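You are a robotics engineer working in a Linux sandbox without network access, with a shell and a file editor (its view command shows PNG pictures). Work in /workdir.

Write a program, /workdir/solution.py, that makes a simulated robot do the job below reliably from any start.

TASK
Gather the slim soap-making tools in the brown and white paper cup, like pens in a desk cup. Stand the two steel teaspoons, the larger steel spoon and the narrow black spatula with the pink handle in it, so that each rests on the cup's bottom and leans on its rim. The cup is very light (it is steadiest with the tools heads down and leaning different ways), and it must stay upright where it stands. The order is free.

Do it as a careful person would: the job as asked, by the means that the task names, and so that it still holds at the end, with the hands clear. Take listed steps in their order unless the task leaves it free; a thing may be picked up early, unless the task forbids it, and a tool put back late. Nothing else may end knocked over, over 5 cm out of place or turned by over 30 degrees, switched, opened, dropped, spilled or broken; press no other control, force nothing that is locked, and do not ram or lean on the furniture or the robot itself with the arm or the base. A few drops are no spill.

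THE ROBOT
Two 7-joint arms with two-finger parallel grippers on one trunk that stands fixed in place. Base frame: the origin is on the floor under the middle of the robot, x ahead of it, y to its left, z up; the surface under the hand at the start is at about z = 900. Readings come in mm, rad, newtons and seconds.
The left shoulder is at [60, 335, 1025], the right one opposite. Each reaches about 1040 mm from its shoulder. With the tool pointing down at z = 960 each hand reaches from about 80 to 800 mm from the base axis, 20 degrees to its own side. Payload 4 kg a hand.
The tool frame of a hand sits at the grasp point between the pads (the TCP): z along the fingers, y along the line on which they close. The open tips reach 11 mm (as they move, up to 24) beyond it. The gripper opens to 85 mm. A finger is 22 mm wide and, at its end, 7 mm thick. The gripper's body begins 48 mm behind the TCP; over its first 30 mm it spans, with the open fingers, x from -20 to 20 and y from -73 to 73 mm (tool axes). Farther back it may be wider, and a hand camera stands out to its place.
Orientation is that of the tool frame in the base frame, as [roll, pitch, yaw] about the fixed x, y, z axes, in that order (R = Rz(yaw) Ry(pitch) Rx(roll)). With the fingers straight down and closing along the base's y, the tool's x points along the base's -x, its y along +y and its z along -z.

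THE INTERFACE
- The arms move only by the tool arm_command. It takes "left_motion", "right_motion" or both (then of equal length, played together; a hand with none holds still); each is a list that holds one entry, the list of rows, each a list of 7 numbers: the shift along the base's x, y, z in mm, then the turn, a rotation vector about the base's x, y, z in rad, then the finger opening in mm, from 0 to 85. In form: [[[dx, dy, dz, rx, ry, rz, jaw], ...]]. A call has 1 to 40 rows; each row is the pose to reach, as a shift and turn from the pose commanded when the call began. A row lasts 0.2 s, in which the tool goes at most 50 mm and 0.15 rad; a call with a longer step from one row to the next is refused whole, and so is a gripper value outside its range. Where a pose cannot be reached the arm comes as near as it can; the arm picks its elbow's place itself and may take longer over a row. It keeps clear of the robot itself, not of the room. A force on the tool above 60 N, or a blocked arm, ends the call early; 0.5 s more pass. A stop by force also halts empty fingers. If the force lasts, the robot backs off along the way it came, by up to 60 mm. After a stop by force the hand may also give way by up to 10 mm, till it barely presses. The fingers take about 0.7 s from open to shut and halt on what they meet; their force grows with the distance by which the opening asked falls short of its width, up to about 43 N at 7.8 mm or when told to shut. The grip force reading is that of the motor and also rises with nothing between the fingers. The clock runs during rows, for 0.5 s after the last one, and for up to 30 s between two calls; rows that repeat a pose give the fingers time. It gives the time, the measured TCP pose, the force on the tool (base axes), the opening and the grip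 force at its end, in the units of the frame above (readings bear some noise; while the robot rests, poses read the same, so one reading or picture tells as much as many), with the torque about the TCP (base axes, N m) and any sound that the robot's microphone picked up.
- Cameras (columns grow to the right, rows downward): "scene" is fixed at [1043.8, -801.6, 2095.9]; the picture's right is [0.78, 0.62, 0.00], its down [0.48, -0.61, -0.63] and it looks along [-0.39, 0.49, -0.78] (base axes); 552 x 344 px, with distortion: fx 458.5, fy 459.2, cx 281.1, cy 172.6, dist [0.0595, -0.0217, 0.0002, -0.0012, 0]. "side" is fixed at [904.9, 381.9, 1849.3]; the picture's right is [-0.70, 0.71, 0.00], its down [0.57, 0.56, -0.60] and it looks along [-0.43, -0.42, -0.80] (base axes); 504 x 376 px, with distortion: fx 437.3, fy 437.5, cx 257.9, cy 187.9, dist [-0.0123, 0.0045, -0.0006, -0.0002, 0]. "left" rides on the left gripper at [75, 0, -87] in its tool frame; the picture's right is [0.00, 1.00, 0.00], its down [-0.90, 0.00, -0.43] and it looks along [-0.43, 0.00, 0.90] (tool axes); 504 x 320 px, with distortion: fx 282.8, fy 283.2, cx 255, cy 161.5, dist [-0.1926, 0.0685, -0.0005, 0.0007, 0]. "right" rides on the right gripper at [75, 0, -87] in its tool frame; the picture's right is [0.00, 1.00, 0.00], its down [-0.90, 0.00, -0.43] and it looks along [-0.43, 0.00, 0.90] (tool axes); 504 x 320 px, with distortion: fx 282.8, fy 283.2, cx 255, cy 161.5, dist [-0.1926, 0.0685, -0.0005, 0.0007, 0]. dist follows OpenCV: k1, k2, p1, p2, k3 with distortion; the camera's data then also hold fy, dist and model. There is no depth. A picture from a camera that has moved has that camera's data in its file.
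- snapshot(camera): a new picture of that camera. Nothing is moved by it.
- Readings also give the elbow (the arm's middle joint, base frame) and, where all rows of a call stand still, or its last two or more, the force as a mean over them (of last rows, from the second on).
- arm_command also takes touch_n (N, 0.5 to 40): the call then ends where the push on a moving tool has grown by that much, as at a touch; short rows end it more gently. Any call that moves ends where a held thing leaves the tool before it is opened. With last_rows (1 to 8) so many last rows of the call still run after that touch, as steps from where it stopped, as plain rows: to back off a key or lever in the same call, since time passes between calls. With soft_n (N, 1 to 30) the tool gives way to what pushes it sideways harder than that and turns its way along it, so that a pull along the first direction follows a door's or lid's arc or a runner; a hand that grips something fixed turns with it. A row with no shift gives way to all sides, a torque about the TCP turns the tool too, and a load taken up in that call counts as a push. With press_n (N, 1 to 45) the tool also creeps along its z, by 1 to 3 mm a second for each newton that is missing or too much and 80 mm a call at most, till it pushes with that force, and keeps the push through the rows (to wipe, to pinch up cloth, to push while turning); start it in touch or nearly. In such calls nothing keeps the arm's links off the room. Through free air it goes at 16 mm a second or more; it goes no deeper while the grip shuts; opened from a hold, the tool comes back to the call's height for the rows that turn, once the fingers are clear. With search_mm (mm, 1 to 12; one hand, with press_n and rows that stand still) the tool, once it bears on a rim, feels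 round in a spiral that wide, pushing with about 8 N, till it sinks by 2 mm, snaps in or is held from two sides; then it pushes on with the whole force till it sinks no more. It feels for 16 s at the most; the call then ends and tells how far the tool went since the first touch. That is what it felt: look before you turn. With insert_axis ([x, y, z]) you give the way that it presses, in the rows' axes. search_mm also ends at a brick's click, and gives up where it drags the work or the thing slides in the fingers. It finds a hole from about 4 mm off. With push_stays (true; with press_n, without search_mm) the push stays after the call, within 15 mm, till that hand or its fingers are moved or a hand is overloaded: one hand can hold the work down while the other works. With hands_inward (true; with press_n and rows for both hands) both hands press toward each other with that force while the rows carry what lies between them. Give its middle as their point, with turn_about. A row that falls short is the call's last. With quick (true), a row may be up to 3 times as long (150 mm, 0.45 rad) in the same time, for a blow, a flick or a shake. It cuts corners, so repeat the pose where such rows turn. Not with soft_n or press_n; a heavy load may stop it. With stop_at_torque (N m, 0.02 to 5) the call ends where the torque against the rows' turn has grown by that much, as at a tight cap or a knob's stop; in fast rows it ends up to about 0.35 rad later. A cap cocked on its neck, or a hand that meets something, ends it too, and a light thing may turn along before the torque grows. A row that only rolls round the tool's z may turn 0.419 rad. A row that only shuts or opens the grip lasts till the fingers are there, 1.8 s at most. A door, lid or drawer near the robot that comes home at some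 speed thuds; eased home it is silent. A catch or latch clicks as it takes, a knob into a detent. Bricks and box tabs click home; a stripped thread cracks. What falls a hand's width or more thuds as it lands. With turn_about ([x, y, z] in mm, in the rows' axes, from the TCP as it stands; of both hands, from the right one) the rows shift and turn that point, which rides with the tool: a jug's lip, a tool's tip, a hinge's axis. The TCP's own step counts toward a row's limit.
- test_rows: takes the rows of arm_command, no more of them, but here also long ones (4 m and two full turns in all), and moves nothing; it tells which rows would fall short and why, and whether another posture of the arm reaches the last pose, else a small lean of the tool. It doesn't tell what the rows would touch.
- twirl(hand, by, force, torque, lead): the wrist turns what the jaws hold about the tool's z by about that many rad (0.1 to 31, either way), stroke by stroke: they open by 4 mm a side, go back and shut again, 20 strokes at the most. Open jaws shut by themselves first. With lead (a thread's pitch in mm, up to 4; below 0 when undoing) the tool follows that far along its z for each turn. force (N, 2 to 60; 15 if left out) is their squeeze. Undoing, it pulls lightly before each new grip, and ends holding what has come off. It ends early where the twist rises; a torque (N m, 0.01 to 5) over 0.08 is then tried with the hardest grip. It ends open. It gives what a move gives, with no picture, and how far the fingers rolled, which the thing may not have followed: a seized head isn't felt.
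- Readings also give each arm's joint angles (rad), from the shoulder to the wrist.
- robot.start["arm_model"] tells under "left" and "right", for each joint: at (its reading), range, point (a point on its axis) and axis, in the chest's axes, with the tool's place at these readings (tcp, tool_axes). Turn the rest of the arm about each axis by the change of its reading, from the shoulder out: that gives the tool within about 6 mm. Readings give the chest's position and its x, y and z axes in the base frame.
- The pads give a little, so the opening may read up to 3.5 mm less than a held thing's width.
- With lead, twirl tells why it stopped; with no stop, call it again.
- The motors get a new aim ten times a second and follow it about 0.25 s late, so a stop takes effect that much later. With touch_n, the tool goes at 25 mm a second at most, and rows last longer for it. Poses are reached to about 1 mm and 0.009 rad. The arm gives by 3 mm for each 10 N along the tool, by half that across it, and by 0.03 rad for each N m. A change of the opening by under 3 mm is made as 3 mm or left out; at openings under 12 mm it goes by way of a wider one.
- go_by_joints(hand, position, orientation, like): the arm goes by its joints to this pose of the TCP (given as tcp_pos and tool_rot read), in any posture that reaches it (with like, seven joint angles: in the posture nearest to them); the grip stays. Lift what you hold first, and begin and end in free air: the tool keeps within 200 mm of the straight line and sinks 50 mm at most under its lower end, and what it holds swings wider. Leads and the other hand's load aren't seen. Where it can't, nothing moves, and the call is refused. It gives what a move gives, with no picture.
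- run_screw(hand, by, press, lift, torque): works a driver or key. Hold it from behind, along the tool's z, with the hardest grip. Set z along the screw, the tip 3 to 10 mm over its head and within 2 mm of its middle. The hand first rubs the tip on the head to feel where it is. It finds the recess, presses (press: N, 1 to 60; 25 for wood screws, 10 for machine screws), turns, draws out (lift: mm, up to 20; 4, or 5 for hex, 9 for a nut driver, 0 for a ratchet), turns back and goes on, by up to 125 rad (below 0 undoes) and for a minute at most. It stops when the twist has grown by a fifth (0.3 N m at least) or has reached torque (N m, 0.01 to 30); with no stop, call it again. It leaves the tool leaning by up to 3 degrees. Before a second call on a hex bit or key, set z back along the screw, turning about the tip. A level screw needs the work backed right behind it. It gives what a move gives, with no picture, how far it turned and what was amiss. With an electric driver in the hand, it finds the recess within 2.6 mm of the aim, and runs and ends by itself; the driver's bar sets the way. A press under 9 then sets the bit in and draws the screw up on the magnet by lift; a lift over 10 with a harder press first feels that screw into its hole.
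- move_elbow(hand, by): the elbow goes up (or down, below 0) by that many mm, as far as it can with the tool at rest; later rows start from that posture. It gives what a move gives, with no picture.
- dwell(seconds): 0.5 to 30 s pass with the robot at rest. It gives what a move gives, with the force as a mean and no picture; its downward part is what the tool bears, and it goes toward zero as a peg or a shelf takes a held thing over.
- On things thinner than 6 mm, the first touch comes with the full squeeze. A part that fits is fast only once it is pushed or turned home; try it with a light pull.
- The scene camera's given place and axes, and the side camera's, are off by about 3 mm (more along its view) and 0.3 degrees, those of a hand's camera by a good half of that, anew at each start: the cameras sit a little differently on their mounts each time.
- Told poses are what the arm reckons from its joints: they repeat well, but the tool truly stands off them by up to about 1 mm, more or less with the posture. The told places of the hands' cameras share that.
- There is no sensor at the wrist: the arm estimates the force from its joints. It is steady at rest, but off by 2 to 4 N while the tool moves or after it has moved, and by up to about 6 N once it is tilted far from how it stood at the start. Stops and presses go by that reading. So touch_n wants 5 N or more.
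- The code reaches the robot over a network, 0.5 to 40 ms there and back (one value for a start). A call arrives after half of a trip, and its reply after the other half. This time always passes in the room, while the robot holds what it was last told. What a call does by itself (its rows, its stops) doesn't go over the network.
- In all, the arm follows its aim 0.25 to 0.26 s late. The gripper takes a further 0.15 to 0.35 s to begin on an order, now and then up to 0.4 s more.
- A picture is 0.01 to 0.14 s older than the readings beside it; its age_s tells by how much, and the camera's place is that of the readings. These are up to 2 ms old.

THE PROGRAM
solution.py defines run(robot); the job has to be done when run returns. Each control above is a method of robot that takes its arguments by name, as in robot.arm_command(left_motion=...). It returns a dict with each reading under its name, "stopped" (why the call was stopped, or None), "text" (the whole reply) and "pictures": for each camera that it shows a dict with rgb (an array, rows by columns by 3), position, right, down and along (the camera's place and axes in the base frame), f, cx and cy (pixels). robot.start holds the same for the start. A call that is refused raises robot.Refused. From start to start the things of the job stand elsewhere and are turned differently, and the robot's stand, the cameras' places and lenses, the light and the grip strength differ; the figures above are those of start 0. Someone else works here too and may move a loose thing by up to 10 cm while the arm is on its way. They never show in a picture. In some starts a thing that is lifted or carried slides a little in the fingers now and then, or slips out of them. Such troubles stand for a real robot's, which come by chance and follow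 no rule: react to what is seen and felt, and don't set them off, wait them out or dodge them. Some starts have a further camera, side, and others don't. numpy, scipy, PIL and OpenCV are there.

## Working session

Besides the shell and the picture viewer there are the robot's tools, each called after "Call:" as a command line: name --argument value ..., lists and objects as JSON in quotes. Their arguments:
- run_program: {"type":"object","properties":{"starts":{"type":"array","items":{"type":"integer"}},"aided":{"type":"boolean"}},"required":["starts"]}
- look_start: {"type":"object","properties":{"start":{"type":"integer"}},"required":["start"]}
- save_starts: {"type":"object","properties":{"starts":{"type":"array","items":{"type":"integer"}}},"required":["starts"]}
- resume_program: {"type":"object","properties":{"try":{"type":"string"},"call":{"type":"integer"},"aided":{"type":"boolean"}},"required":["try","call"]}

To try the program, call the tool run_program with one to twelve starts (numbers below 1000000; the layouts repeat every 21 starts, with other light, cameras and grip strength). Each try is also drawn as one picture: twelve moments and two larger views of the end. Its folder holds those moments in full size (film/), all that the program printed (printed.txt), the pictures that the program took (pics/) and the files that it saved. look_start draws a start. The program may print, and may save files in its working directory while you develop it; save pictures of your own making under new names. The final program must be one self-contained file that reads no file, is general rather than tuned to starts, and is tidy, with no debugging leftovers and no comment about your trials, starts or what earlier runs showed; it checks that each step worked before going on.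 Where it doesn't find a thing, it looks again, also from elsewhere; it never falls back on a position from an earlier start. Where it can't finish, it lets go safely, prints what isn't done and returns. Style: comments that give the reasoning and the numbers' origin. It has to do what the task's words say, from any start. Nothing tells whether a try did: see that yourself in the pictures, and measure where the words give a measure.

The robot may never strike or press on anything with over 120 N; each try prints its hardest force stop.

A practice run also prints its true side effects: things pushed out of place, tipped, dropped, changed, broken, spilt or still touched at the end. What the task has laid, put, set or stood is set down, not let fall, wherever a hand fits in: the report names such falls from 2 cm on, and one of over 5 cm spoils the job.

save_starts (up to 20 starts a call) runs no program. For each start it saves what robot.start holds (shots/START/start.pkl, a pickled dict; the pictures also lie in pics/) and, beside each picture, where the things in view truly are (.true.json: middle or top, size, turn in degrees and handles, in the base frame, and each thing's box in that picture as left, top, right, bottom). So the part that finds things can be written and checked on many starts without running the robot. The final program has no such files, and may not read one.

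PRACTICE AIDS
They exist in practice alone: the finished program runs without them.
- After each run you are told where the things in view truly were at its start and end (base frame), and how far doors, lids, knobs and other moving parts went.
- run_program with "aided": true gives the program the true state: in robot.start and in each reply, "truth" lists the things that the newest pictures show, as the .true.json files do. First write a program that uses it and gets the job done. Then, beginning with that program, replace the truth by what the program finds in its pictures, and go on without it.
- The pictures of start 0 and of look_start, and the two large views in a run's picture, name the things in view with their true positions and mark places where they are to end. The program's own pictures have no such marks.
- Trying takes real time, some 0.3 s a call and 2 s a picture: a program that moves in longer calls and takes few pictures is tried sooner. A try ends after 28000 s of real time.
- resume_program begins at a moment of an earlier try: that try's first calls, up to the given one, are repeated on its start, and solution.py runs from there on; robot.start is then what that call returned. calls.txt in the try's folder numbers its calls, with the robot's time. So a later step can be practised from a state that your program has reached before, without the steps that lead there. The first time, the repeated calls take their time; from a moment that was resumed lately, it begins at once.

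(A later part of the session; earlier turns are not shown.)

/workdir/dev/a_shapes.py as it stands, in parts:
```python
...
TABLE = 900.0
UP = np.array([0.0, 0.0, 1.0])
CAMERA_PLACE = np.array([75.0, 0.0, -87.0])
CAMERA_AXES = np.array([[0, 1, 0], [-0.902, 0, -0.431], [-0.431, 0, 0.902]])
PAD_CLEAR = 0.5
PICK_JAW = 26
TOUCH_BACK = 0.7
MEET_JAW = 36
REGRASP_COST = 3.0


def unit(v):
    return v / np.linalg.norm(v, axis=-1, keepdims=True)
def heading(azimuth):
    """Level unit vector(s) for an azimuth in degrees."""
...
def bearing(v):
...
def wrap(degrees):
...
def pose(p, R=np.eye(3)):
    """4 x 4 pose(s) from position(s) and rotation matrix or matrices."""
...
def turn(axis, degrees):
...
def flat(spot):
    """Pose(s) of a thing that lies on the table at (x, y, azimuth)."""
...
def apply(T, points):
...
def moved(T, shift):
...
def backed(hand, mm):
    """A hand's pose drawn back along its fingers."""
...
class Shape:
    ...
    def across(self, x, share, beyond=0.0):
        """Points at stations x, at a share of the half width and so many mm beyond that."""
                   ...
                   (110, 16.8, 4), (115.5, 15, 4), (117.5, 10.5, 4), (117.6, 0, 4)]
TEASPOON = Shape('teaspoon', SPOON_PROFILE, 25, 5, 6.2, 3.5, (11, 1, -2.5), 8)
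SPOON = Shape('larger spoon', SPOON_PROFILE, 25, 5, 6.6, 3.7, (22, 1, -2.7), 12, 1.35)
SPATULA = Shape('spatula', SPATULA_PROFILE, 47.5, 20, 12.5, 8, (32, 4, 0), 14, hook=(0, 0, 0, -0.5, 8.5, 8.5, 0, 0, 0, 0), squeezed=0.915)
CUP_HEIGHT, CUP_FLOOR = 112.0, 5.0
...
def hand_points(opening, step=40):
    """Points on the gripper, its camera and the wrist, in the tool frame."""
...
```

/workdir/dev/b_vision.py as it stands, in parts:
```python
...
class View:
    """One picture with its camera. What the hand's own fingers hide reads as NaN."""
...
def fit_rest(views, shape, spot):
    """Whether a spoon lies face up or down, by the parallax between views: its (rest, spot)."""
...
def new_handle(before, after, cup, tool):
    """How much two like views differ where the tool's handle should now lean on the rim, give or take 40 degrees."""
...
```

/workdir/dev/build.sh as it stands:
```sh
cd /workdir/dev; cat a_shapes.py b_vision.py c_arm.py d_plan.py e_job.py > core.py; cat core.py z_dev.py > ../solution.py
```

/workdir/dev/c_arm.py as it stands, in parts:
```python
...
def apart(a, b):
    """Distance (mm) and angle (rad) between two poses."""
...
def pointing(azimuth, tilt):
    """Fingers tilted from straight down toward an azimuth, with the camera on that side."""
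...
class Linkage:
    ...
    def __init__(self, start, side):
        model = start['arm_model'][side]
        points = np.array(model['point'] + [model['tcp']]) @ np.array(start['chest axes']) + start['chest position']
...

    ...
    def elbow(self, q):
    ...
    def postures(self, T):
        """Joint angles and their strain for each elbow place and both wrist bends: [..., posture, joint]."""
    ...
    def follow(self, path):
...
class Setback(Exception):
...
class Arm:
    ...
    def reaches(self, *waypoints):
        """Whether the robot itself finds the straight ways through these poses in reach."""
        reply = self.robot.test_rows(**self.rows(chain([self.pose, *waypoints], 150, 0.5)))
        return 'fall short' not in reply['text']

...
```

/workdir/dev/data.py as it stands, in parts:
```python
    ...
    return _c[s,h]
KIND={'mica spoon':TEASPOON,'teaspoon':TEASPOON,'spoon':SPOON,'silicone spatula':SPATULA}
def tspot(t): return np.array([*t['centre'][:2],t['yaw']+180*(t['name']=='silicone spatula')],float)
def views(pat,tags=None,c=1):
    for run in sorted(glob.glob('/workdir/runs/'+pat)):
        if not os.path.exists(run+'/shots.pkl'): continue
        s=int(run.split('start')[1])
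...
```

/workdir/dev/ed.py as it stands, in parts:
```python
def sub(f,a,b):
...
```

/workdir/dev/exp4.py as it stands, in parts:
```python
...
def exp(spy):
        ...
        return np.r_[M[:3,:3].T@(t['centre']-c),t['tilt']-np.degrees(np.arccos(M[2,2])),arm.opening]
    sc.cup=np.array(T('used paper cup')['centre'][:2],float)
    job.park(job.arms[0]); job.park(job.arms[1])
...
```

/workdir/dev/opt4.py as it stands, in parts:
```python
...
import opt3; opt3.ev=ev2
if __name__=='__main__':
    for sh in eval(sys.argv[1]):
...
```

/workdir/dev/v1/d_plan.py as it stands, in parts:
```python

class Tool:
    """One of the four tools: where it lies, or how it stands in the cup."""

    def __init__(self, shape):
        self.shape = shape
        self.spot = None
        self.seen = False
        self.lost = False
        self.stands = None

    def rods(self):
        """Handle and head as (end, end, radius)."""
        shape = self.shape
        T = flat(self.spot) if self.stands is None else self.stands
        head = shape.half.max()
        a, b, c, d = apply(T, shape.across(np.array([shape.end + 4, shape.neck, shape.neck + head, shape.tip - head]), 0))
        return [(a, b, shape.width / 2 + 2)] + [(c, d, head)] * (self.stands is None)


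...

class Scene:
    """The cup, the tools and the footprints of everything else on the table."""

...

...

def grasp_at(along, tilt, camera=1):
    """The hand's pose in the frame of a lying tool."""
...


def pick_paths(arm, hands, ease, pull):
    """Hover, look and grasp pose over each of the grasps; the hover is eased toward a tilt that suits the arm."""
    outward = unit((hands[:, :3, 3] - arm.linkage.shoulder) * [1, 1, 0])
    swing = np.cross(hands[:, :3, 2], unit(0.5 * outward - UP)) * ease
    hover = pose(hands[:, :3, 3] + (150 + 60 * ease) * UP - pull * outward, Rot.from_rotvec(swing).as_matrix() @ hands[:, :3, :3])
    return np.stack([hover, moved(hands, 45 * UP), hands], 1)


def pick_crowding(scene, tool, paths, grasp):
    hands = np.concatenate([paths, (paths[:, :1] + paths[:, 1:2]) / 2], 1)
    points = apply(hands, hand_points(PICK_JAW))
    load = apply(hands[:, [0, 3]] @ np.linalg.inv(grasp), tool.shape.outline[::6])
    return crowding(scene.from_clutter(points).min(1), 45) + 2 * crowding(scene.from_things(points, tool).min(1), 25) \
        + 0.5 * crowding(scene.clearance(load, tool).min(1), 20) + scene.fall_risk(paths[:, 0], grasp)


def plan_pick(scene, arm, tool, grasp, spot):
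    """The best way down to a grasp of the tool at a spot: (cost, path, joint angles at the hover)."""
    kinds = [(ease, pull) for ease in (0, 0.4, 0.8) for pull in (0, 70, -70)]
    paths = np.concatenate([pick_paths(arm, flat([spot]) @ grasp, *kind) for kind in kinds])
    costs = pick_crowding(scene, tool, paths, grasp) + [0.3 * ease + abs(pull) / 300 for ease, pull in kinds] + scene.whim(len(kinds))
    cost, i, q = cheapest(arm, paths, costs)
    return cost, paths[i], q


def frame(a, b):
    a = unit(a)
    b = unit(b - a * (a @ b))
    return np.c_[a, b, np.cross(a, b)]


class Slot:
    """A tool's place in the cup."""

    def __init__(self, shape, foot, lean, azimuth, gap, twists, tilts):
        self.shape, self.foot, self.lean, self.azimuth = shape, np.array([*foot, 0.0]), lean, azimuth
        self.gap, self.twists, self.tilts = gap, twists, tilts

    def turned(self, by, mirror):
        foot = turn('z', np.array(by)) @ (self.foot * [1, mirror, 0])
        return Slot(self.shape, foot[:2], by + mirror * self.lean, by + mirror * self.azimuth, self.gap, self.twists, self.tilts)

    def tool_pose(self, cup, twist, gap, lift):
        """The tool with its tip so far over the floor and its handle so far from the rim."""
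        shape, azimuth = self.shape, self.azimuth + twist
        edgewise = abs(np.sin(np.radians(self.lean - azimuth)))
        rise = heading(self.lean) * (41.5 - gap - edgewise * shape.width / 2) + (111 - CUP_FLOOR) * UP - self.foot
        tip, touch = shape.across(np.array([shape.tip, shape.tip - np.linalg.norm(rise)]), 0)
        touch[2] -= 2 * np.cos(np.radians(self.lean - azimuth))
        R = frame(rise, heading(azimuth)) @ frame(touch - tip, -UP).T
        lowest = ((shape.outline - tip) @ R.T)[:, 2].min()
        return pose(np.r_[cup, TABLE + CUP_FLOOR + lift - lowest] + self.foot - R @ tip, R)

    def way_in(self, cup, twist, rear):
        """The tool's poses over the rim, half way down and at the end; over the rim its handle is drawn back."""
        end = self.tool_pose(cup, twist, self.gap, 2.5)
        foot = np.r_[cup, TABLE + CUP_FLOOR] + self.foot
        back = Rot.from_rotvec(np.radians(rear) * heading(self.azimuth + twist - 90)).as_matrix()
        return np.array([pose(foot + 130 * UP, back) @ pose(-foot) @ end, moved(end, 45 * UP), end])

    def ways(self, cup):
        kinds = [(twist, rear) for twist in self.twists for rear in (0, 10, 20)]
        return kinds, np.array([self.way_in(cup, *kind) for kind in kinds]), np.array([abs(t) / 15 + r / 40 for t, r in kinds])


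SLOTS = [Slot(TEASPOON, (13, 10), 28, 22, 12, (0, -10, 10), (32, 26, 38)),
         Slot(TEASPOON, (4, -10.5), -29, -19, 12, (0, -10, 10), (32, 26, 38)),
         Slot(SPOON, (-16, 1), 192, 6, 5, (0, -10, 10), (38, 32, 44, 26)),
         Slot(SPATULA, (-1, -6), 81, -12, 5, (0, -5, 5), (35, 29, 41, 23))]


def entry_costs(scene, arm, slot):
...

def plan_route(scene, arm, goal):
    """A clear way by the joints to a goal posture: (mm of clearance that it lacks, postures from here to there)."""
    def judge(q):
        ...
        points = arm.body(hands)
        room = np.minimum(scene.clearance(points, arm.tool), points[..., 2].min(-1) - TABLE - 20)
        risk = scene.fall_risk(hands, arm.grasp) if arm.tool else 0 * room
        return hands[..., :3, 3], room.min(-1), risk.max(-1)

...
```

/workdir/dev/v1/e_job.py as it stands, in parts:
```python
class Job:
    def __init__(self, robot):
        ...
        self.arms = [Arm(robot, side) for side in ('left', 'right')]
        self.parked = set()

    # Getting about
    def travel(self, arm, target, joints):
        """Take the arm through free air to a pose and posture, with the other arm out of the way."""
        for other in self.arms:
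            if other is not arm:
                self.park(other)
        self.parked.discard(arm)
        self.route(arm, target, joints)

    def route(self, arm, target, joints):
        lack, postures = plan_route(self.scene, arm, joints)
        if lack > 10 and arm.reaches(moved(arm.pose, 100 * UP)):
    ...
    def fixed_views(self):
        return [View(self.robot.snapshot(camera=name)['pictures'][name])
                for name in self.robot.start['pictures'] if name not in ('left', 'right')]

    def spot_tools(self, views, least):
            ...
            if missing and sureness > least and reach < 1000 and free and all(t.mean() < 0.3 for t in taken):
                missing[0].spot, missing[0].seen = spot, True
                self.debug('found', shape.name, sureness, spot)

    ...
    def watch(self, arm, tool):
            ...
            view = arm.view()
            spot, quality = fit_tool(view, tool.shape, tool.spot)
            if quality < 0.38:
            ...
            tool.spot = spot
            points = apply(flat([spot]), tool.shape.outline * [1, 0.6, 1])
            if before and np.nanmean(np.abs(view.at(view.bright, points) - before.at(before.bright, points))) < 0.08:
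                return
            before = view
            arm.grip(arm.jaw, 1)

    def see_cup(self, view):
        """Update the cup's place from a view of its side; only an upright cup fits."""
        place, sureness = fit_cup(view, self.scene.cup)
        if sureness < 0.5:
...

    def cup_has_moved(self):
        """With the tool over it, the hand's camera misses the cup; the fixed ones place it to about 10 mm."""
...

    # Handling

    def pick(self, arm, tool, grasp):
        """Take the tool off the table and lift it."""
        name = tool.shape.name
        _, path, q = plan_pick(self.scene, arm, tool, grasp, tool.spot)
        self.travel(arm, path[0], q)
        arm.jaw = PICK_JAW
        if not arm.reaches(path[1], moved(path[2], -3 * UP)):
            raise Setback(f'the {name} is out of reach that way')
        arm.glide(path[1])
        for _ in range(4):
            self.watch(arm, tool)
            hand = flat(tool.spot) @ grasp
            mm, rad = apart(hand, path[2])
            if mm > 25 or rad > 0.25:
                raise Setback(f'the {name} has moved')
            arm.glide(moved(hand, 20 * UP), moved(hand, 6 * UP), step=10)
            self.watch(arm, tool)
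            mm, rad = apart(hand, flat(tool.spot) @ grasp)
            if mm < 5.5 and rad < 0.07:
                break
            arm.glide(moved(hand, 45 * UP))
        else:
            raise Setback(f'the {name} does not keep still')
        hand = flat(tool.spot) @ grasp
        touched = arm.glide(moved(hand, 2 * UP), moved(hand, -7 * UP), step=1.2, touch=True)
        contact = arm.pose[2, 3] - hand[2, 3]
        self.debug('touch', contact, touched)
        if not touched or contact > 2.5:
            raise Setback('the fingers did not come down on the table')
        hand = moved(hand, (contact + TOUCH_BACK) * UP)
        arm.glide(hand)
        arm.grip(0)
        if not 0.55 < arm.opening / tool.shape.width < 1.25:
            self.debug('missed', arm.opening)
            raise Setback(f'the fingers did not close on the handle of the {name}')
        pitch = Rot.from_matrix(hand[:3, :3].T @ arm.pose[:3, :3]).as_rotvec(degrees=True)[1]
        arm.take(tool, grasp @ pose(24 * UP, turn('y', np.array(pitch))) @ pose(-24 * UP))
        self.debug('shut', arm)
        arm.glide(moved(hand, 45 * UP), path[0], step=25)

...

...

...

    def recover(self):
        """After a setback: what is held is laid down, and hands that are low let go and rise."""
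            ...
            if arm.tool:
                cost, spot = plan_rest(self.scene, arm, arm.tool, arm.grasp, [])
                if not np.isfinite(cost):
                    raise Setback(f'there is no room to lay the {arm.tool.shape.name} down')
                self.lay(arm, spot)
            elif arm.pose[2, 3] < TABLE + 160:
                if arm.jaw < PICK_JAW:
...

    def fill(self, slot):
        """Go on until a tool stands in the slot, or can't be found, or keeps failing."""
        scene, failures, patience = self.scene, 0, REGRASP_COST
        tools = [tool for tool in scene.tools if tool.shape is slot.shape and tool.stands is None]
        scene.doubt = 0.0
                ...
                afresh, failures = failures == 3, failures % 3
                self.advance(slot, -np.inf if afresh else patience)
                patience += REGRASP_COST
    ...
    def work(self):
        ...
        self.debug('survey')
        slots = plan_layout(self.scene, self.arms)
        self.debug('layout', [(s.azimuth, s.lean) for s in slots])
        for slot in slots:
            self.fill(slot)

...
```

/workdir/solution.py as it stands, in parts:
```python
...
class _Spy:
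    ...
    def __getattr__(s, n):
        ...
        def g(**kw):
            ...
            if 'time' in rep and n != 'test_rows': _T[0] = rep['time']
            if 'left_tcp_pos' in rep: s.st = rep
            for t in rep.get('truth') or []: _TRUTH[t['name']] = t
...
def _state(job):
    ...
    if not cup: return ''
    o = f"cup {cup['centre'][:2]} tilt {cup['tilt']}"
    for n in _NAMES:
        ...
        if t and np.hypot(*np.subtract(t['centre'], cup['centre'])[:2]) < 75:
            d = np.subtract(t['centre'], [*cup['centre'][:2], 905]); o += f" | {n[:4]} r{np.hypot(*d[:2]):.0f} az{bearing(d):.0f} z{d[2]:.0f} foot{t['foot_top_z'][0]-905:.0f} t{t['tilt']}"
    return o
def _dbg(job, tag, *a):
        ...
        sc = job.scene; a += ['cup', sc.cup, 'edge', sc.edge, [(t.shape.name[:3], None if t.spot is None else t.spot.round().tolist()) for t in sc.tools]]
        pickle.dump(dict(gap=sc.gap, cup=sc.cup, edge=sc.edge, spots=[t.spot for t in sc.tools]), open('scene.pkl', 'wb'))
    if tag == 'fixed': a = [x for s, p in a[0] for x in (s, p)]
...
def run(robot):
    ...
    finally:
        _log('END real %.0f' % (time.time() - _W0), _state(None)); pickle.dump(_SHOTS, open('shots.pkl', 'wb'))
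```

```bash
cd /workdir/dev; python - <<'E'
from ed import sub
f='d_plan.py'
s=open(f).read()
a=s.index('class Tool:'); b=s.index('class Scene:')
s=s[:a]+'''class Tool:
    """One of the four tools: where it lies, or how it stands in the cup."""

    def __init__(self, shape):
        self.shape = shape
        self.spot = None
        self.rest = shape.rests[0]
        self.seen = False
        self.lost = False
        self.stands = None

    def rods(self):
        return self.shape.rods(flat(self.spot)) if self.stands is None else self.shape.rods(self.stands)[:1]


'''+s[b:]
a=s.index('def grasp_at('); b=s.index('def pick_paths(')
s=s[:a]+'''def table_grasp(shape, tilt, camera):
    """The hand's pose over a lying tool, with the pads at its balance point, tilted toward its head and with the camera on that side (1)."""
    R = pointing(0, tilt) if camera > 0 else pointing(180, -tilt)
    corner = -11 * R[:, 0] * np.sign(R[2, 0])
    along = shape.balance - 11 * np.sign(tilt) * max(1 - abs(tilt) / 45, 0)
    return pose(np.array([along, 0, PAD_CLEAR]) - 24 * R[:, 2] - corner, R)


def face_grasp(shape, angle, side):
    """The hand's pose in a tool's frame, with the pads on the faces of the handle's end and the fingers at an angle to it."""
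    fingers = heading(side * angle)
    return shape.hold @ pose((shape.over - 24) * fingers, np.c_[heading(side * (angle + 90)), side * UP, fingers])


'''+s[b:]
a=s.index('def pick_paths('); b=s.index('def frame(')
s=s[:a]+'''def pick_paths(arm, hands, ease, pull):
    """Hover, two poses to look from, and each of the grasps; the hover is eased toward a tilt that suits the arm."""
    outward = unit((hands[:, :3, 3] - arm.linkage.shoulder) * [1, 1, 0])
    swing = np.cross(hands[:, :3, 2], unit(0.5 * outward - UP)) * ease
    hover = pose(hands[:, :3, 3] + (120 + 60 * ease) * UP - pull * outward, Rot.from_rotvec(swing).as_matrix() @ hands[:, :3, :3])
    aside = -hands[:, :3, 1] * np.sign((hands[:, :3, 1] * outward).sum(1, keepdims=True) + 1e-9)
    return np.stack([hover, moved(hands, 65 * UP + 55 * aside), moved(hands, 45 * UP), hands], 1)


def pick_crowding(scene, tool, paths, grasp):
    hands = np.concatenate([paths, (paths[:, :1] + paths[:, 2:3]) / 2], 1)
    points = apply(hands, hand_points(PICK_JAW))
    load = apply(hands[:, [0, 4]] @ np.linalg.inv(grasp), tool.shape.outline[::6])
    return crowding(scene.from_clutter(points).min(1), 45) + 2 * crowding(scene.from_things(points, tool).min(1), 25) \\
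        + 0.5 * crowding(scene.clearance(load, tool).min(1), 20) + scene.fall_risk(paths[:, 0], grasp)


def plan_pick(scene, arm, tool, grasp, spot):
    """The best way down to a grasp of the tool at a spot: (cost, path, joint angles at the hover)."""
    kinds = [(ease, pull) for ease in (0, 0.4, 0.8) for pull in (0, 70, -70)]
    paths = np.concatenate([pick_paths(arm, flat([spot]) @ grasp, *kind) for kind in kinds])
    costs = pick_crowding(scene, tool, paths, grasp) + [0.3 * ease + abs(pull) / 300 for ease, pull in kinds] + scene.whim(len(kinds))
    cost, i, q = cheapest(arm, paths, costs)
    return cost, paths[i], q


def best_pick(scene, arm, tool):
    """The arm's best way to take a lying tool: (cost, grasp)."""
    options = []
    for camera in (1, -1):
        for tilt in camera * np.array([-12, 1, 15, 30, 42, 54]):
            grasp = table_grasp(tool.shape, tilt, camera)
            options.append((plan_pick(scene, arm, tool, grasp, tool.spot)[0] + abs(tilt) / 40 + 0.2 * (camera > 0), grasp))
    return min(options, key=lambda option: option[0])


'''+s[b:]
a=s.index('class Slot:'); b=s.index('def plan_route(')
s=s[:a]+'''class Slot:
    """A tool's place in the cup: where its tip stands, and the azimuths to which it leans and to which its back faces."""

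    def __init__(self, shape, foot, lean, back, gap):
        self.shape, self.foot, self.lean, self.back, self.gap = shape, np.array([*foot, 0.0]), lean, back, gap

    def turned(self, by, mirror):
        foot = turn('z', np.array(by)) @ (self.foot * [1, mirror, 0])
        return Slot(self.shape, foot[:2], by + mirror * self.lean, by + mirror * self.back, self.gap)

    def placed(self, cup, R, lift):
        tip = self.shape.across(np.array([self.shape.tip]), 0)[0]
        lowest = ((self.shape.outline - tip) @ R.T)[:, 2].min()
        return pose(np.r_[cup, TABLE + CUP_FLOOR + lift - lowest] + self.foot - R @ tip, R)

    def leaning(self, cup, gap=0.0, lift=0.0):
        """The tool with its tip so far over the floor and its handle so far from the rim."""
        shape, twist = self.shape, np.radians(self.lean - self.back)
        rise = heading(self.lean) * (41.5 - gap - abs(np.sin(twist)) * shape.half[2]) + (111 - CUP_FLOOR) * UP - self.foot
        tip, touch = shape.across(np.array([shape.tip, shape.tip - np.linalg.norm(rise)]), 0)
        touch[2] -= 2 * np.cos(twist)
        return self.placed(cup, frame(rise, heading(self.back)) @ frame(touch - tip, -UP).T, lift)

    def way_in(self, cup):
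        """The tool's poses on the way in: it hangs upright beside the cup, over it and at the floor, and then it leans."""
        bottom = self.placed(cup, frame(-UP, heading(self.back)) @ frame(np.eye(3)[0], -UP).T, 2.0)
        along = heading(self.back + 90)
        beside = -110 * along * np.sign(along[0])
        return np.array([moved(bottom, 150 * UP + beside), moved(bottom, 130 * UP), bottom, self.leaning(cup, self.gap, 2.0)])


LAYOUT = [[Slot(TEASPOON, (8.7, -13.8), -50, -46, 9)],
          [Slot(TEASPOON, (-6.3, -7.5), -92, -84, 9)],
          [Slot(SPOON, (0, 9), 73, 82, 4)],
          [Slot(SPATULA, (7, 1.5), 168, 84, 4), Slot(SPATULA, (-8.5, 1.9), -8, 84, 4)]]


def plan_entries(scene, arm, slots, grasps):
    """For each grasp, the best way into one of the slots: (cost, slot, joint angles beside the cup)."""
    ways, points, plans = np.array([slot.way_in(scene.cup) for slot in slots]), hand_points(15), []
    for grasp in grasps:
        body = apply(ways @ grasp, points)
        costs = crowding(scene.from_clutter(body).min(1), 40) + crowding(body[..., 2].min((1, 2)) - TABLE, 50) \\
            + crowding(scene.from_things(body[:, :, points[:, 2] < -30]).min(1), 25)
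        cost, i, q = cheapest(arm, ways @ grasp, costs + scene.whim(len(slots)))
        plans.append((cost, slots[i], q))
    return plans


def plan_holds(scene, arm, slots):
    """(cost, grasp) of the holds with which the arm can stand a tool in one of the slots, the best first."""
    kinds = [(angle, side) for angle in (45, 55, 65, 75, 85) for side in (1, -1)]
    grasps = [face_grasp(slots[0].shape, *kind) for kind in kinds]
    costs = [plan[0] + abs(angle - 55) / 60 for plan, (angle, _) in zip(plan_entries(scene, arm, slots, grasps), kinds)]
    return [(costs[i], grasps[i]) for i in np.argsort(costs) if np.isfinite(costs[i])]


def hold_cost(scene, arm, slots):
    """The best hold's cost. A tool's top faces the hand that gives it, so a slot that has it face the other way costs more."""
    facing = np.sign(heading(slots[0].back)[1]) == np.sign(arm.linkage.shoulder[1])
    return min([cost for cost, _ in plan_holds(scene, arm, slots)], default=np.inf) + 0.6 * (not facing)


def plan_layout(scene, arms):
    """The slots turned and mirrored so that the arms reach them best."""
    picks = {(tool, arm): min(best_pick(scene, arm, tool)[0], REGRASP_COST) for tool in scene.lying() for arm in arms}

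    def cost(layout):
        total = 0
        for slots in layout:
            holds = {arm: min(hold_cost(scene, arm.other, slots), 100) for arm in arms}
            total += min(holds[arm] + np.mean([picks.get((tool, arm), 0) for tool in scene.tools if tool.shape is slots[0].shape])
                         for arm in arms)
        return total

    return min(([[slot.turned(by, mirror) for slot in slots] for slots in LAYOUT]
                for by in np.arange(-30, 31, 10.0) for mirror in (1, -1)), key=cost)


def plan_meeting(scene, giver, slots):
    """Where and how the giver's tool changes hands: (cost, tool's pose, taker's grasp, giver's and taker's joint angles)."""
    taker, tool = giver.other, giver.tool
    places = np.array([(x, y, TABLE + 100) for x in range(400, 761, 60) for y in range(-240, 241, 60)], float)
    price = 3 * scene.fall_risk(pose(places), np.eye(4)) + crowding(scene.clearance(places[:, None], tool), 150) \\
        + np.linalg.norm(places - giver.pose[:3, 3], axis=1) / 800 + np.linalg.norm(places[:, :2] - [500, 0], axis=1) / 500
    kinds = np.array([(i, rise, azimuth, pitch, roll) for i in np.argsort(price)[:5] for rise in (0, 50)
                      for azimuth in range(0, 360, 20) for pitch in (10, 30, 50, 70) for roll in (-30, 0, 30)])
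    i, rise, azimuth, pitch, roll = kinds.T
    poses = pose(places[i] + rise[:, None] * UP, turn('z', azimuth) @ turn('y', pitch) @ turn('x', roll + 180 * (giver.rest[2, 2] < 0)))
    costs = price[i] + rise / 120 + (70 - pitch) / 120 + np.abs(roll) / 150 + scene.whim(len(poses))

    def add(arm, grasp, poses, costs):
        """The poses that suit this arm too, with their new costs and its joint angles."""
        hands = poses @ grasp
        q, strain = arm.linkage.follow(np.stack([backed(hands, 60), hands], 1))
        strain = strain + 0.05 * np.abs(q[:, 0] - arm.joints).sum(-1)
        costs = costs + strain.min(1)
        keep = np.flatnonzero(np.isfinite(costs))
        body = apply(hands[keep], hand_points(MEET_JAW))
        costs = costs[keep] + crowding(scene.clearance(body, tool), 40) + crowding(body[..., 2].min(1) - TABLE, 40)
        return keep, costs, q[keep, 1, strain[keep].argmin(1)]

    keep, costs, giving = add(giver, giver.grasp, poses, costs)
    poses = poses[keep]
    fingers, plans = cKDTree(apply(giver.grasp, hand_points(PICK_JAW, 10))), [(np.inf,) + (None,) * 4]
    for hold, grasp in plan_holds(scene, taker, slots)[:3]:
        room = fingers.query(apply(grasp, hand_points(MEET_JAW, 10)))[0].min()
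        keep, totals, taking = add(taker, grasp, poses, costs + hold + 2 * crowding(room, 22))
        wrists = [backed(poses[keep] @ g, arm.linkage.hand)[:, 1, 3] for arm, g in ((giver, giver.grasp), (taker, grasp))]
        totals += crowding((wrists[0] - wrists[1]) * np.sign(giver.linkage.shoulder[1]), 300)
        if len(keep):
            k = totals.argmin()
            plans.append((totals[k], poses[keep[k]], grasp, giving[keep[k]], taking[k]))
    return min(plans, key=lambda plan: plan[0])


def plan_watch(scene, eye, slot):
    """A pose from which the free arm sees the cup and the face of the tool over it: (cost, pose, joint angles)."""
    arm, rim = eye.other, np.r_[scene.cup, TABLE + CUP_HEIGHT]
    kinds = np.array([(off, elevation, far, roll) for off in range(-60, 61, 15) for elevation in (30, 42, 54)
                      for far in (270, 330, 400) for roll in range(-180, 180, 30)], float)
    off, elevation, far, roll = kinds.T
    facing = slot.back + 180 * (heading(slot.back)[1] * eye.linkage.shoulder[1] > 0)
    R = pointing(facing + off, 90 - elevation + 25.5) @ Rot.from_rotvec(np.radians(roll)[:, None] * CAMERA_AXES[2]).as_matrix()
    poses = pose(rim - R @ CAMERA_PLACE - far[:, None] * (R @ unit(np.array([0, -0.08, 1]) @ CAMERA_AXES)), R)
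    body = apply(poses, hand_points(85))
    sight = rim + np.linspace(0.3, 1, 8)[:, None] * (apply(poses, CAMERA_PLACE[None]) - rim)
    costs = (off / 45) ** 2 + np.abs(elevation - 42) / 30 + far / 150 + np.abs(roll) / 600 + scene.whim(len(poses))
    costs += crowding(scene.clearance(body), 50) + crowding(body[..., 2].min(1) - TABLE, 60)
    for hand in slot.way_in(scene.cup) @ arm.grasp:
        costs += crowding(arm.distance(body, hand), 70) + crowding(arm.distance(sight, hand), 35)
    cost, i, q = cheapest(eye, poses[:, None], costs)
    return cost, poses[i], q


def plan_rest(scene, arm):
    """A free spot, in easy reach of both arms, where the arm can lay its tool down: (cost, spot)."""
    tool, grasp = arm.tool, arm.rest @ arm.grasp
    x, y, azimuth = np.meshgrid(np.arange(380, 760, 50.0), np.arange(-350, 351, 50.0), np.arange(-180, 180, 30.0))
    spots = np.c_[x.ravel(), y.ravel(), azimuth.ravel()]
    outline = apply(flat(spots), tool.shape.outline[::6])
    room = np.minimum(scene.clearance(outline, tool), outline[..., 0].min(1) - scene.edge - 25)
    spots, room = spots[room > 30], room[room > 30]
    if not len(spots):
        return np.inf, None
    paths = pick_paths(arm, flat(spots) @ grasp, 0.4, 0)
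    q, strain = arm.linkage.follow(paths)
    total = (strain + 0.05 * np.abs(q[:, 0] - arm.joints).sum(-1)).min(-1) + 0.3 * crowding(room, 90) \\
        + np.linalg.norm(spots[:, :2] - [500, 0], axis=1) / 200
    fit = np.isfinite(total)
    total[fit] += pick_crowding(scene, tool, paths[fit], grasp)
    return total.min(), spots[total.argmin()]


'''+s[b:]
open(f,'w').write(s)
sub(f,'''        room = np.minimum(scene.clearance(points, arm.tool), points[..., 2].min(-1) - TABLE - 20)
''','''        wrist = backed(hands, arm.linkage.hand)[..., None, :3, 3]
        forearm = wrist + np.linspace(0, 1, 5)[:, None] * (arm.linkage.elbow(q)[..., None, :] - wrist)
        room = np.min([scene.clearance(points, arm.tool), points[..., 2].min(-1) - TABLE - 20,
                       arm.other.distance(points), arm.other.distance(forearm) - 50], 0)
''')

f='e_job.py'
sub(f,'''        self.parked = set()
''','''        self.arms[0].other, self.arms[1].other = self.arms[::-1]
        self.parked = set()
''')
sub(f,'''        for other in self.arms:
            if other is not arm:
                self.park(other)
        self.parked.discard(arm)
        self.route(arm, target, joints)

    def route(self, arm, target, joints):
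''','''        self.park(arm.other)
        self.route(arm, target, joints)

    def route(self, arm, target, joints):
        self.parked.discard(arm)
''')
sub(f,"missing[0].spot, missing[0].seen = spot, True","missing[0].spot, missing[0].rest, missing[0].seen = spot, shape.rests[0], True")
sub(f,"fit_tool(view, tool.shape, tool.spot)","fit_tool(view, tool.shape, tool.rest, tool.spot)")
sub(f,"points = apply(flat([spot]), tool.shape.outline * [1, 0.6, 1])","points = apply(flat([spot]) @ tool.rest, tool.shape.outline * [1, 0.6, 1])")
sub(f,'''< 0.08:
                return
            before = view
            arm.grip(arm.jaw, 1)
''','''< 0.08:
                break
            before = view
            arm.grip(arm.jaw, 1)
        return view
''')
s=open(f).read()
a=s.index('    def cup_has_moved('); b=s.index('    def recover(')
s=s[:a]+'''    # Handling

    def pick(self, arm, tool, grasp):
        """Take the tool off the table and lift it."""
        name = tool.shape.name
        _, (hover, aside, above, planned), q = plan_pick(self.scene, arm, tool, grasp, tool.spot)
        self.travel(arm, hover, q)
        arm.jaw = PICK_JAW
        if not arm.reaches(aside, above, moved(planned, -3 * UP)):
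            raise Setback(f'the {name} is out of reach that way')
        arm.glide(above)
        for _ in range(4):
            view = self.watch(arm, tool)
            mm, rad = apart(flat(tool.spot) @ grasp, planned)
            if mm > 25 or rad > 0.25:
                raise Setback(f'the {name} has moved')
            if len(tool.shape.rests) > 1:
                arm.glide(aside)
                tool.rest, tool.spot = fit_rest([arm.view(), view], tool.shape, tool.spot)
                self.debug('rest', tool)
            hand = flat(tool.spot) @ grasp
            arm.glide(moved(hand, 45 * UP), moved(hand, 20 * UP), moved(hand, 6 * UP), step=14)
            self.watch(arm, tool)
            mm, rad = apart(hand, flat(tool.spot) @ grasp)
            if mm < 5.5 and rad < 0.07:
                break
            arm.glide(moved(hand, 45 * UP))
        else:
            raise Setback(f'the {name} does not keep still')
        hand = flat(tool.spot) @ grasp
        touched = arm.glide(moved(hand, 2 * UP), moved(hand, -7 * UP), step=1.2, touch=True)
        contact = arm.pose[2, 3] - hand[2, 3]
        self.debug('touch', contact, touched)
        if not touched or contact > 2.5:
            raise Setback('the fingers did not come down on the table')
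        hand = moved(hand, (contact + TOUCH_BACK) * UP)
        arm.glide(hand)
        arm.grip(0)
        if not 0.55 < arm.opening / tool.shape.width < 1.4:
            self.debug('missed', arm.opening)
            raise Setback(f'the fingers did not close on the handle of the {name}')
        arm.take(tool, np.linalg.inv(tool.rest) @ grasp, tool.rest)
        self.debug('shut', arm)
        arm.glide(moved(hand, 45 * UP), hover, step=25)

    def lay(self, arm):
        """Lay the held tool on the table where both arms reach it, and rise."""
        tool = arm.tool
        cost, spot = plan_rest(self.scene, arm)
        if not np.isfinite(cost):
            raise Setback(f'there is no room to lay the {tool.shape.name} down')
        _, (hover, _, above, hand), q = plan_pick(self.scene, arm, tool, arm.rest @ arm.grasp, spot)
        self.travel(arm, hover, q)
        hand = moved(hand, (tool.shape.half.max() if arm.on_edge() else 0) * UP)
        arm.glide(above, moved(hand, 20 * UP), step=25)
        if not arm.glide(moved(hand, 6 * UP), step=4, touch=True):
            arm.glide(moved(hand, -3 * UP), step=1.2, touch=True)
        arm.tool, tool.spot, tool.seen = None, spot, True
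        arm.grip(PICK_JAW)
        arm.glide(above, hover, step=25)
        self.debug('laid', spot)

    def hand_over(self, giver, slots):
        """Pass the tool to the other hand, which takes the end of its handle by the faces."""
        taker, tool = giver.other, giver.tool
        shape = tool.shape
        cost, meeting, grasp, giving, taking = plan_meeting(self.scene, giver, slots)
        if not np.isfinite(cost):
            raise Setback(f'the hands cannot meet with the {shape.name}')
        self.debug('meet', cost, meeting, grasp)
        self.travel(giver, meeting @ giver.grasp, giving)
        self.route(taker, backed(meeting @ grasp, 60), taking)
        if giver.on_edge():
            raise Setback(f'the {shape.name} has turned on edge in the fingers')
        self.debug('pre', giver)
        giver.refit(giver.view(taker), FIRST_PLAY)
        self.debug('held', giver)
        hand = giver.tool_pose() @ grasp
        taker.jaw = MEET_JAW
        try:
            taker.glide(backed(hand, 55), backed(hand, 40), hand, step=9)
            taker.grip(0)
            if taker.opening < 0.8:
                raise Setback(f'the fingers missed the handle of the {shape.name}')
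        except Setback:
            taker.grip(MEET_JAW)
            taker.glide(backed(taker.pose, 60), step=15)
            raise
        on_edge = turn('x', -90 * np.sign(grasp[2, 1]))
        taker.take(tool, grasp, pose(shape.half.max() * UP, on_edge))
        giver.tool = None
        giver.grip(PICK_JAW)
        taker.first_opening = taker.opening
        giver.glide(backed(giver.pose, 60), step=15)
        self.debug('taken', taker)
        if taker.opening > shape.thick + 2.5:
            raise Setback(f'the {shape.name} is not held by its faces')

    def stand(self, arm, slots):
        """Carry the held tool to the cup and stand it in a slot, while the other arm looks on."""
        scene, tool, eye = self.scene, arm.tool, arm.other
        for _ in range(3):
            cost, slot, q = plan_entries(scene, arm, slots, [arm.grasp])[0]
            if not np.isfinite(cost):
                raise Setback('the cup is out of reach')
            beside = slot.way_in(scene.cup)[0] @ arm.grasp
            self.travel(arm, beside, q)
            cost, look, q = plan_watch(scene, eye, slot)
            if not np.isfinite(cost):
                raise Setback('the other arm cannot look at the cup')
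            self.debug('watch_from', cost, look, slot)
            self.route(eye, look, q)
            eye.grip(85)
            before, place = eye.view(arm), scene.cup
            self.see_cup(before)
            self.debug('pre', arm)
            arm.refit(before, SECOND_PLAY)
            self.debug('held', arm)
            path = slot.way_in(scene.cup) @ arm.grasp
            if np.linalg.norm(scene.cup - place) < 25 and arm.reaches(*path[1:]) and self.lower(arm, slot):
                break
            self.debug('again')
            scene.doubt += 0.5
        else:
            raise Setback(f'the {tool.shape.name} does not go into the cup')
        upward = -arm.tool_pose()[:3, 0]
        arm.tool, tool.stands = None, slot.leaning(scene.cup)
        arm.grip(tool.shape.thick + 8, 3)
        arm.glide(moved(arm.pose, (tool.shape.hold[0, 3] - tool.shape.end + 28) * upward), step=8)
        arm.glide(backed(arm.pose, 70), step=25)
        after = eye.view(arm)
        self.see_cup(after)
        change = new_handle(before, after, scene.cup, tool)
        self.debug('after', change)
        if change < 0.08:
            stands, tool.stands, tool.spot = tool.stands, None, np.r_[scene.cup, 0]
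            self.search(tool)
            if tool.seen:
                raise Setback(f'the {tool.shape.name} lies beside the cup')
            tool.stands = stands

    def lower(self, arm, slot):
        """Bring the tool over the rim, lower it to the cup's floor and lean it. Where it doesn't get there, rise and tell so."""
        scene, eye = self.scene, arm.other
        arm.glide(slot.way_in(scene.cup)[1] @ arm.grasp, step=25)
        view = eye.view(arm)
        self.see_cup(view)
        self.debug('pre', arm)
        arm.refit(view, SECOND_PLAY)
        self.debug('over', arm)
        _, over, bottom, end = slot.way_in(scene.cup) @ arm.grasp
        if not arm.glide(over, moved(bottom, 10 * UP), step=5, touch=True):
            arm.glide(bottom, step=2, touch=True)
        short = arm.pose[2, 3] - bottom[2, 3]
        self.debug('down', short, arm)
        if short > 8:
            arm.glide(over, step=15)
            return False
        arm.glide(moved(end, max(short, 0) * UP), step=5, touch=True)
        self.debug('leant', arm)
        return True

    def advance(self, slots, dearest):
        """One step toward having a tool in a slot. A tool that only the wrong arm reaches is first laid in the middle."""
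        scene = self.scene
        holds = {arm: hold_cost(scene, arm.other, slots) for arm in self.arms}
        if not np.isfinite(min(holds.values())):
            raise Setback('the cup is out of reach')
        picks = [(*best_pick(scene, arm, tool), arm, tool) for tool in scene.lying() if tool.shape is slots[0].shape for arm in self.arms]
        direct, easiest = min(picks, key=lambda pick: pick[0] + holds[pick[2]]), min(picks, key=lambda pick: pick[0])
        detour = direct[0] + holds[direct[2]] >= easiest[0] + min(holds.values()) + dearest
        cost, grasp, arm, tool = easiest if detour else direct
        self.debug('fill', tool.shape.name, cost, holds[arm], arm.side, grasp, detour)
        if not np.isfinite(cost):
            raise Setback(f'no arm reaches the {tool.shape.name}')
        self.pick(arm, tool, grasp)
        if detour:
            self.lay(arm)
        else:
            self.hand_over(arm, slots)
            self.stand(arm.other, slots)

'''+s[b:]
open(f,'w').write(s)
sub(f,'''                cost, spot = plan_rest(self.scene, arm, arm.tool, arm.grasp, [])
                if not np.isfinite(cost):
                    raise Setback(f'there is no room to lay the {arm.tool.shape.name} down')
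                self.lay(arm, spot)
            elif arm.pose[2, 3] < TABLE + 160:''','''                self.lay(arm)
            elif arm.pose[2, 3] < TABLE + 100:''')
sub(f,"def fill(self, slot):","def fill(self, slots):")
sub(f,"if tool.shape is slot.shape and tool.stands is None]","if tool.shape is slots[0].shape and tool.stands is None]")
sub(f,"self.advance(slot, -np.inf","self.advance(slots, -np.inf")
sub(f,'''        slots = plan_layout(self.scene, self.arms)
        self.debug('layout', [(s.azimuth, s.lean) for s in slots])
        for slot in slots:
            self.fill(slot)''','''        layout = plan_layout(self.scene, self.arms)
        self.debug('layout', np.array([slots[0].back for slots in layout]))
        for slots in layout:
            self.fill(slots)''')
sub('a_shapes.py',"REGRASP_COST = 3.0\n","REGRASP_COST = 3.0\nFIRST_PLAY = (2.0, 1.0, 1.0, 8, 5, 1.5)\nSECOND_PLAY = (3.0, 2.5, 1.5, 1, 1.5, 4)\n")
E
cat > z_dev.py <<'E'


# ---- development hooks ----
import pickle, sys, time, traceback
np.set_printoptions(precision=1, suppress=True, linewidth=220)
_LOG = open('log.txt', 'w'); _SHOTS = []; _TRUTH = {}; _T = [0]; _W0 = time.time()
_NAMES = {'mica spoon': TEASPOON, 'teaspoon': TEASPOON, 'spoon': SPOON, 'silicone spatula': SPATULA}
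def _log(*a): print('%6.1f' % _T[0], *[round(float(x), 2) if isinstance(x, (float, np.floating)) else x for x in a], file=_LOG, flush=True)
class _Spy:
    def __init__(s, r): s._r = r; s.start = r.start; s.Refused = r.Refused; s.st = r.start
    def __getattr__(s, n):
        f = getattr(s._r, n)
        def g(**kw):
            try: rep = f(**kw)
            except s._r.Refused as e: _log('REFUSED', n, e); raise
            if 'time' in rep and n != 'test_rows': _T[0] = rep['time']
            if 'left_tcp_pos' in rep: s.st = rep
            for t in rep.get('truth') or []: _TRUTH[t['name']] = t
            if n == 'snapshot':
                c = kw['camera']; fr = sys._getframe(2)
                _SHOTS.append(dict(tag=fr.f_code.co_name, cam=c, t=_T[0], pic=rep['pictures'][c], truth=rep.get('truth'),
                                   st={k: v for k, v in s.st.items() if k not in ('pictures', 'text', 'truth', 'arm_model')}))
            if n == 'test_rows' and 'fall short' in rep['text']: _log('TEST', rep['text'][:300].replace('\n', ' '))
            if n != 'test_rows' and (rep.get('stopped') or 'short' in rep.get('text', '')): _log('STOP', n, (rep.get('stopped') or rep['text'][max(0, rep['text'].find('short') - 60):]).replace('\n', ' ')[:160])
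            return rep
        return g
def _state(job):
    cup = _TRUTH.get('used paper cup')
    if not cup: return ''
    o = f"cup {cup['centre'][:2]} tilt {cup['tilt']}"
    for n in _NAMES:
        t = _TRUTH.get(n)
        if t and np.hypot(*np.subtract(t['centre'], cup['centre'])[:2]) < 75:
            d = np.subtract(t['centre'], [*cup['centre'][:2], 905]); o += f" | {n[:4]} r{np.hypot(*d[:2]):.0f} az{bearing(d):.0f} z{d[2]:.0f} foot{t['foot_top_z'][0]-905:.0f} t{t['tilt']}"
    return o
def _dbg(job, tag, *a):
    a = list(a); arm = next((x for x in a if isinstance(x, Arm)), None)
    if arm:
        a = [x for x in a if x is not arm]; a += [arm.side, 'open', arm.opening]
        if tag == 'shut': arm.view()
        if tag in ('taken', 'down', 'leant'): arm.other.view()
        if tag == 'pre': job._pre = arm.grasp
        if tag != 'pre': _SHOTS[-1].update(tag=tag, holder=arm.side, grasp=arm.first_grasp, fitted=arm.grasp, shape=arm.tool.shape.name, mounts={x.side: x.mount for x in job.arms}, cup=job.scene.cup)
        if tag == 'pre': a = None
        else:
            for g in ([job._pre] if tag in ('held', 'over') else []) + [arm.grasp]:
                T = arm.pose @ np.linalg.inv(g); c = apply(T, np.array([[0, 0, {TEASPOON: 7, SPOON: 9.2, SPATULA: 4}[arm.tool.shape]]]))[0]
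                ts = [_TRUTH[n] for n in _NAMES if _NAMES[n] is arm.tool.shape and n in _TRUTH]
                if ts:
                    t = min(ts, key=lambda t: np.linalg.norm(t['centre'] - c)); a += ['E', T[:3, :3].T @ (t['centre'] - c), 'tilt', t['tilt'] - np.degrees(np.arccos(T[2, 2]))]
    if a is None: return
    if tag == 'cup' and 'used paper cup' in _TRUTH: a += ['err', a[0] - _TRUTH['used paper cup']['centre'][:2]]
    if tag in ('down', 'leant', 'after'): a += ['@', _state(job)]
    if tag == 'after': _SHOTS[-1].update(tag='after', mounts={x.side: x.mount for x in job.arms}, cup=job.scene.cup, stands=[(t.shape.name, t.stands) for t in job.scene.tools if t.stands is not None])
    if tag == 'rest':
        tool = a[0]; ts = [_TRUTH[n] for n in _NAMES if _NAMES[n] is tool.shape and n in _TRUTH]
        a = ['down' if tool.rest[2, 2] < 0 else 'up', 'true', min(ts, key=lambda t: np.linalg.norm(t['centre'][:2] - tool.spot[:2]))['tilt'] if ts else None]
        _SHOTS[-1].update(tag='rest', shape=tool.shape.name, guess=tool.spot)
    if tag == 'fill': g = a[4]; a[4] = 'tilt %d cam %d' % (round(np.degrees(np.arcsin(g[0, 2]))), np.sign(g[0, 0]))
    if tag == 'meet': T, g = a[1:3]; a[1:] = [T[:3, 3].round(), 'az %d pitch %d phi %d' % (bearing(T[:3, 0]), round(np.degrees(np.arcsin(-T[2, 0]))), round(bearing(g[:3, 2])))]
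    if tag == 'watch_from':
        d = apply(a[1], CAMERA_PLACE[None])[0] - np.r_[job.scene.cup, TABLE + CUP_HEIGHT]
        a[1:] = ['off %d elev %d far %d' % (wrap(bearing(-d) - a[2].back), np.degrees(np.arcsin(unit(d)[2])), np.linalg.norm(d))]
    if tag == 'survey':
        sc = job.scene; a += ['cup', sc.cup, 'edge', sc.edge, [(t.shape.name[:3], None if t.spot is None else t.spot.round().tolist()) for t in sc.tools]]
        pickle.dump(dict(gap=sc.gap, cup=sc.cup, edge=sc.edge, spots=[t.spot for t in sc.tools]), open('scene.pkl', 'wb'))
    _log(tag, *a, '#%d' % (len(_SHOTS) - 1))
Job.debug = _dbg
_fit = fit_tool
def fit_tool(view, shape, rest, spot, spread=5.0):
    r = _fit(view, shape, rest, spot, spread)
    if sys._getframe(1).f_code.co_name == 'watch':
        ts = [np.array([*t['centre'][:2], t['yaw'] + 180 * (shape is SPATULA)]) for n, t in _TRUTH.items() if _NAMES.get(n) is shape]
        e = min((np.r_[turn('z', np.array(-t[2]))[:2, :2] @ (r[0] - t)[:2], wrap(r[0][2] - t[2])] for t in ts), key=lambda e: np.hypot(*e[:2])) if ts else None
        _SHOTS[-1].update(shape=shape.name, guess=spot); _log('  watch', r[0], 'q', r[1], 'err', e, '#%d' % (len(_SHOTS) - 1))
    return r
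_run = run
def run(robot):
    spy = _Spy(robot)
    try: _run(spy)
    except Exception: _log(traceback.format_exc()); print(traceback.format_exc()[-600:])
    finally:
        _log('END real %.0f' % (time.time() - _W0), _state(None)); pickle.dump(_SHOTS, open('shots.pkl', 'wb'))
E
sh build.sh
cat > t31.py <<'E'
# offline planning dry run on all layouts, with true places and the clutter map of a run where there is one
from data import *
import sys,json
class R: pass
def setup(s):
    r=R(); r.start=load(s); job=Job(r); sc=job.scene; T={}
    for f in glob.glob(f'/workdir/shots/{s}/pics/*.true.json'):
        d=json.load(open(f)); d=d if isinstance(d,list) else d.get('things',d)
        for t in d: T[t['name']]=t
    sc.cup=np.array(T['used paper cup']['centre'][:2],float)
    for tool,n in zip(sc.tools,KIND): tool.spot=tspot(T[n]); tool.seen=True
    p=sorted(glob.glob(f'/workdir/runs/*_start{s}/scene.pkl'))
    if p: d=pickle.load(open(p[-1],'rb')); sc.gap,sc.edge=d['gap'],d['edge']
    else: sc.map_clutter([View(r.start['pictures'][c]) for c in('scene','side')])
    return job,bool(p)
def put(arm,T,q): arm.pose,arm.joints=T,q
def park(arm):
    side=np.sign(arm.linkage.shoulder[1]); homes=pose([370,470*side,1200],pointing(np.arange(0,360,30.0),0)); q,st=arm.linkage.postures(homes)
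    i,k=np.unravel_index((st+.3*np.abs(q-arm.joints).sum(-1)).argmin(),st.shape); lack=plan_route(job.scene,arm,q[i,k])[0]; put(arm,homes[i],q[i,k]); return lack
if __name__=='__main__':
  for s in eval(sys.argv[1]):
    job,m=setup(s); sc=job.scene; t0=time.time(); lay=plan_layout(sc,job.arms); print(s,'map' if m else '',sc.cup,'backs',[int(x[0].back) for x in lay],'%.1fs'%(time.time()-t0))
    for a in job.arms: park(a)
    for slots in lay:
        t0=time.time(); holds={a:hold_cost(sc,a.other,slots) for a in job.arms}
        picks=[(*best_pick(sc,a,t),a,t) for t in sc.lying() if t.shape is slots[0].shape for a in job.arms]
        c,g,A,tool=min(picks,key=lambda p:p[0]+holds[p[2]]); B=A.other; o=f'   {tool.shape.name[:4]} {A.side[0]} pick {c:.1f} (best {min(p[0] for p in picks):.1f}) t{np.degrees(np.arcsin(g[0,2])):.0f} c{np.sign(g[0,0]):.0f} hold {holds[A]:.1f}'
        if np.isfinite(c):
            L=[park(B)]; _,path,q=plan_pick(sc,A,tool,g,tool.spot); put(A,path[0],q); A.opening=6; A.take(tool,g,np.eye(4))
            c,M,gb,qa,qb=plan_meeting(sc,A,slots)
            if np.isfinite(c):
                o+=f' | meet {c:.1f} {M[:3,3].round()} az{bearing(M[:3,0]):.0f} p{np.degrees(np.arcsin(-M[2,0])):.0f} phi{bearing(gb[:3,2]):.0f}'
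                L+=[plan_route(sc,A,qa)[0]]; put(A,M@g,qa); L+=[plan_route(sc,B,qb)[0]]; put(B,M@gb,qb); A.tool=None; B.opening=3; B.take(tool,gb,np.eye(4)); A.opening=26
                q,st=A.linkage.postures(backed(A.pose,60)); put(A,backed(A.pose,60),q[np.abs(q-A.joints).sum(-1).argmin()]); L+=[park(A)]
                c,slot,q=plan_entries(sc,B,slots,[gb])[0]; L+=[plan_route(sc,B,q)[0]]; put(B,slot.way_in(sc.cup)[0]@gb,q)
                c,look,q=plan_watch(sc,A,slot); d=apply(look,CAMERA_PLACE[None])[0]-np.r_[sc.cup,1012]
                o+=f' | eye {c:.1f} off{wrap(bearing(-d)-slot.back):.0f} e{np.degrees(np.arcsin(unit(d)[2])):.0f} d{np.linalg.norm(d):.0f}'; L+=[plan_route(sc,A,q)[0]]; put(A,look,q)
                o+=' lack '+str([int(l) for l in L]) if max(L)>1 else ''
            A.tool=B.tool=None
        tool.stands=slots[0].leaning(sc.cup); tool.seen=False; print(o,'%.0fs'%(time.time()-t0),flush=True)
E
export OMP_NUM_THREADS=1; timeout 500 python t31.py "[0,3,16]"
```

```text
0 map [483.   6.] backs [-76, -114, 52, 54] 2.1s
   teas l pick 0.1 (best 0.1) t-1 c-1 hold 0.3 | meet 1.7 [ 520.  180. 1000.] az100 p70 phi-45 | eye 1.9 off0 e37 d270 2s
   teas l pick 0.1 (best 0.1) t-1 c-1 hold 0.1 | meet 1.3 [ 520.  180. 1000.] az100 p70 phi-55 | eye 1.9 off3 e38 d270 1s
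   larg r pick 0.1 (best 0.1) t-1 c-1 hold 0.2 | meet 1.6 [ 580. -240. 1000.] az-120 p70 phi45 | eye 2.2 off18 e38 d270 1s
   spat r pick 1.2 (best 1.2) t-42 c-1 hold 1.4 | meet 2.8 [ 760.  -60. 1000.] az-100 p50 phi45 | eye 2.2 off18 e38 d270 1s
3 map [886.   0.] backs [-66, -104, 62, 64] 2.1s
   teas l pick 0.4 (best 0.4) t1 c1 hold 0.4 | meet 1.4 [ 520.   60. 1000.] az100 p70 phi-55 | eye 2.4 off6 e42 d330 2s
   teas l pick 0.6 (best 0.5) t12 c-1 hold 0.5 | meet 1.4 [ 520.    0. 1000.] az80 p70 phi-75 | eye 3.2 off33 e38 d400 1s
   larg r pick 0.2 (best 0.2) t-1 c-1 hold 0.4 | meet 1.2 [ 520.    0. 1000.] az180 p70 phi65 | eye 1.9 off-0 e37 d270 lack [0, 0, 0, 9, 0, 0] 2s
   spat r pick 0.1 (best 0.1) t-1 c-1 hold 0.6 | meet 1.7 [ 520.    0. 1000.] az-80 p70 phi75 | eye 1.9 off0 e37 d270 1s
16 map [867.  15.] backs [-46, -84, 82, 84] 2.1s
   teas l pick 0.1 (best 0.1) t-1 c-1 hold 1.5 | meet 2.4 [ 520.    0. 1000.] az180 p70 phi-65 | eye 2.2 off18 e38 d270 lack [0, 0, 0, 1, 0, 0] 2s
   teas l pick 0.5 (best 0.5) t1 c1 hold 0.1 | meet 0.9 [ 520.    0. 1000.] az180 p70 phi-55 | eye 2.8 off5 e40 d400 2s
   larg r pick 0.3 (best 0.3) t1 c1 hold 0.5 | meet 1.4 [ 520.    0. 1000.] az-80 p70 phi55 | eye 2.0 off-3 e38 d270 1s
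   spat r pick 0.5 (best 0.5) t-15 c-1 hold 0.5 | meet 1.5 [ 520.    0. 1000.] az-80 p70 phi65 | eye 2.3 off-15 e37 d270 1s
```

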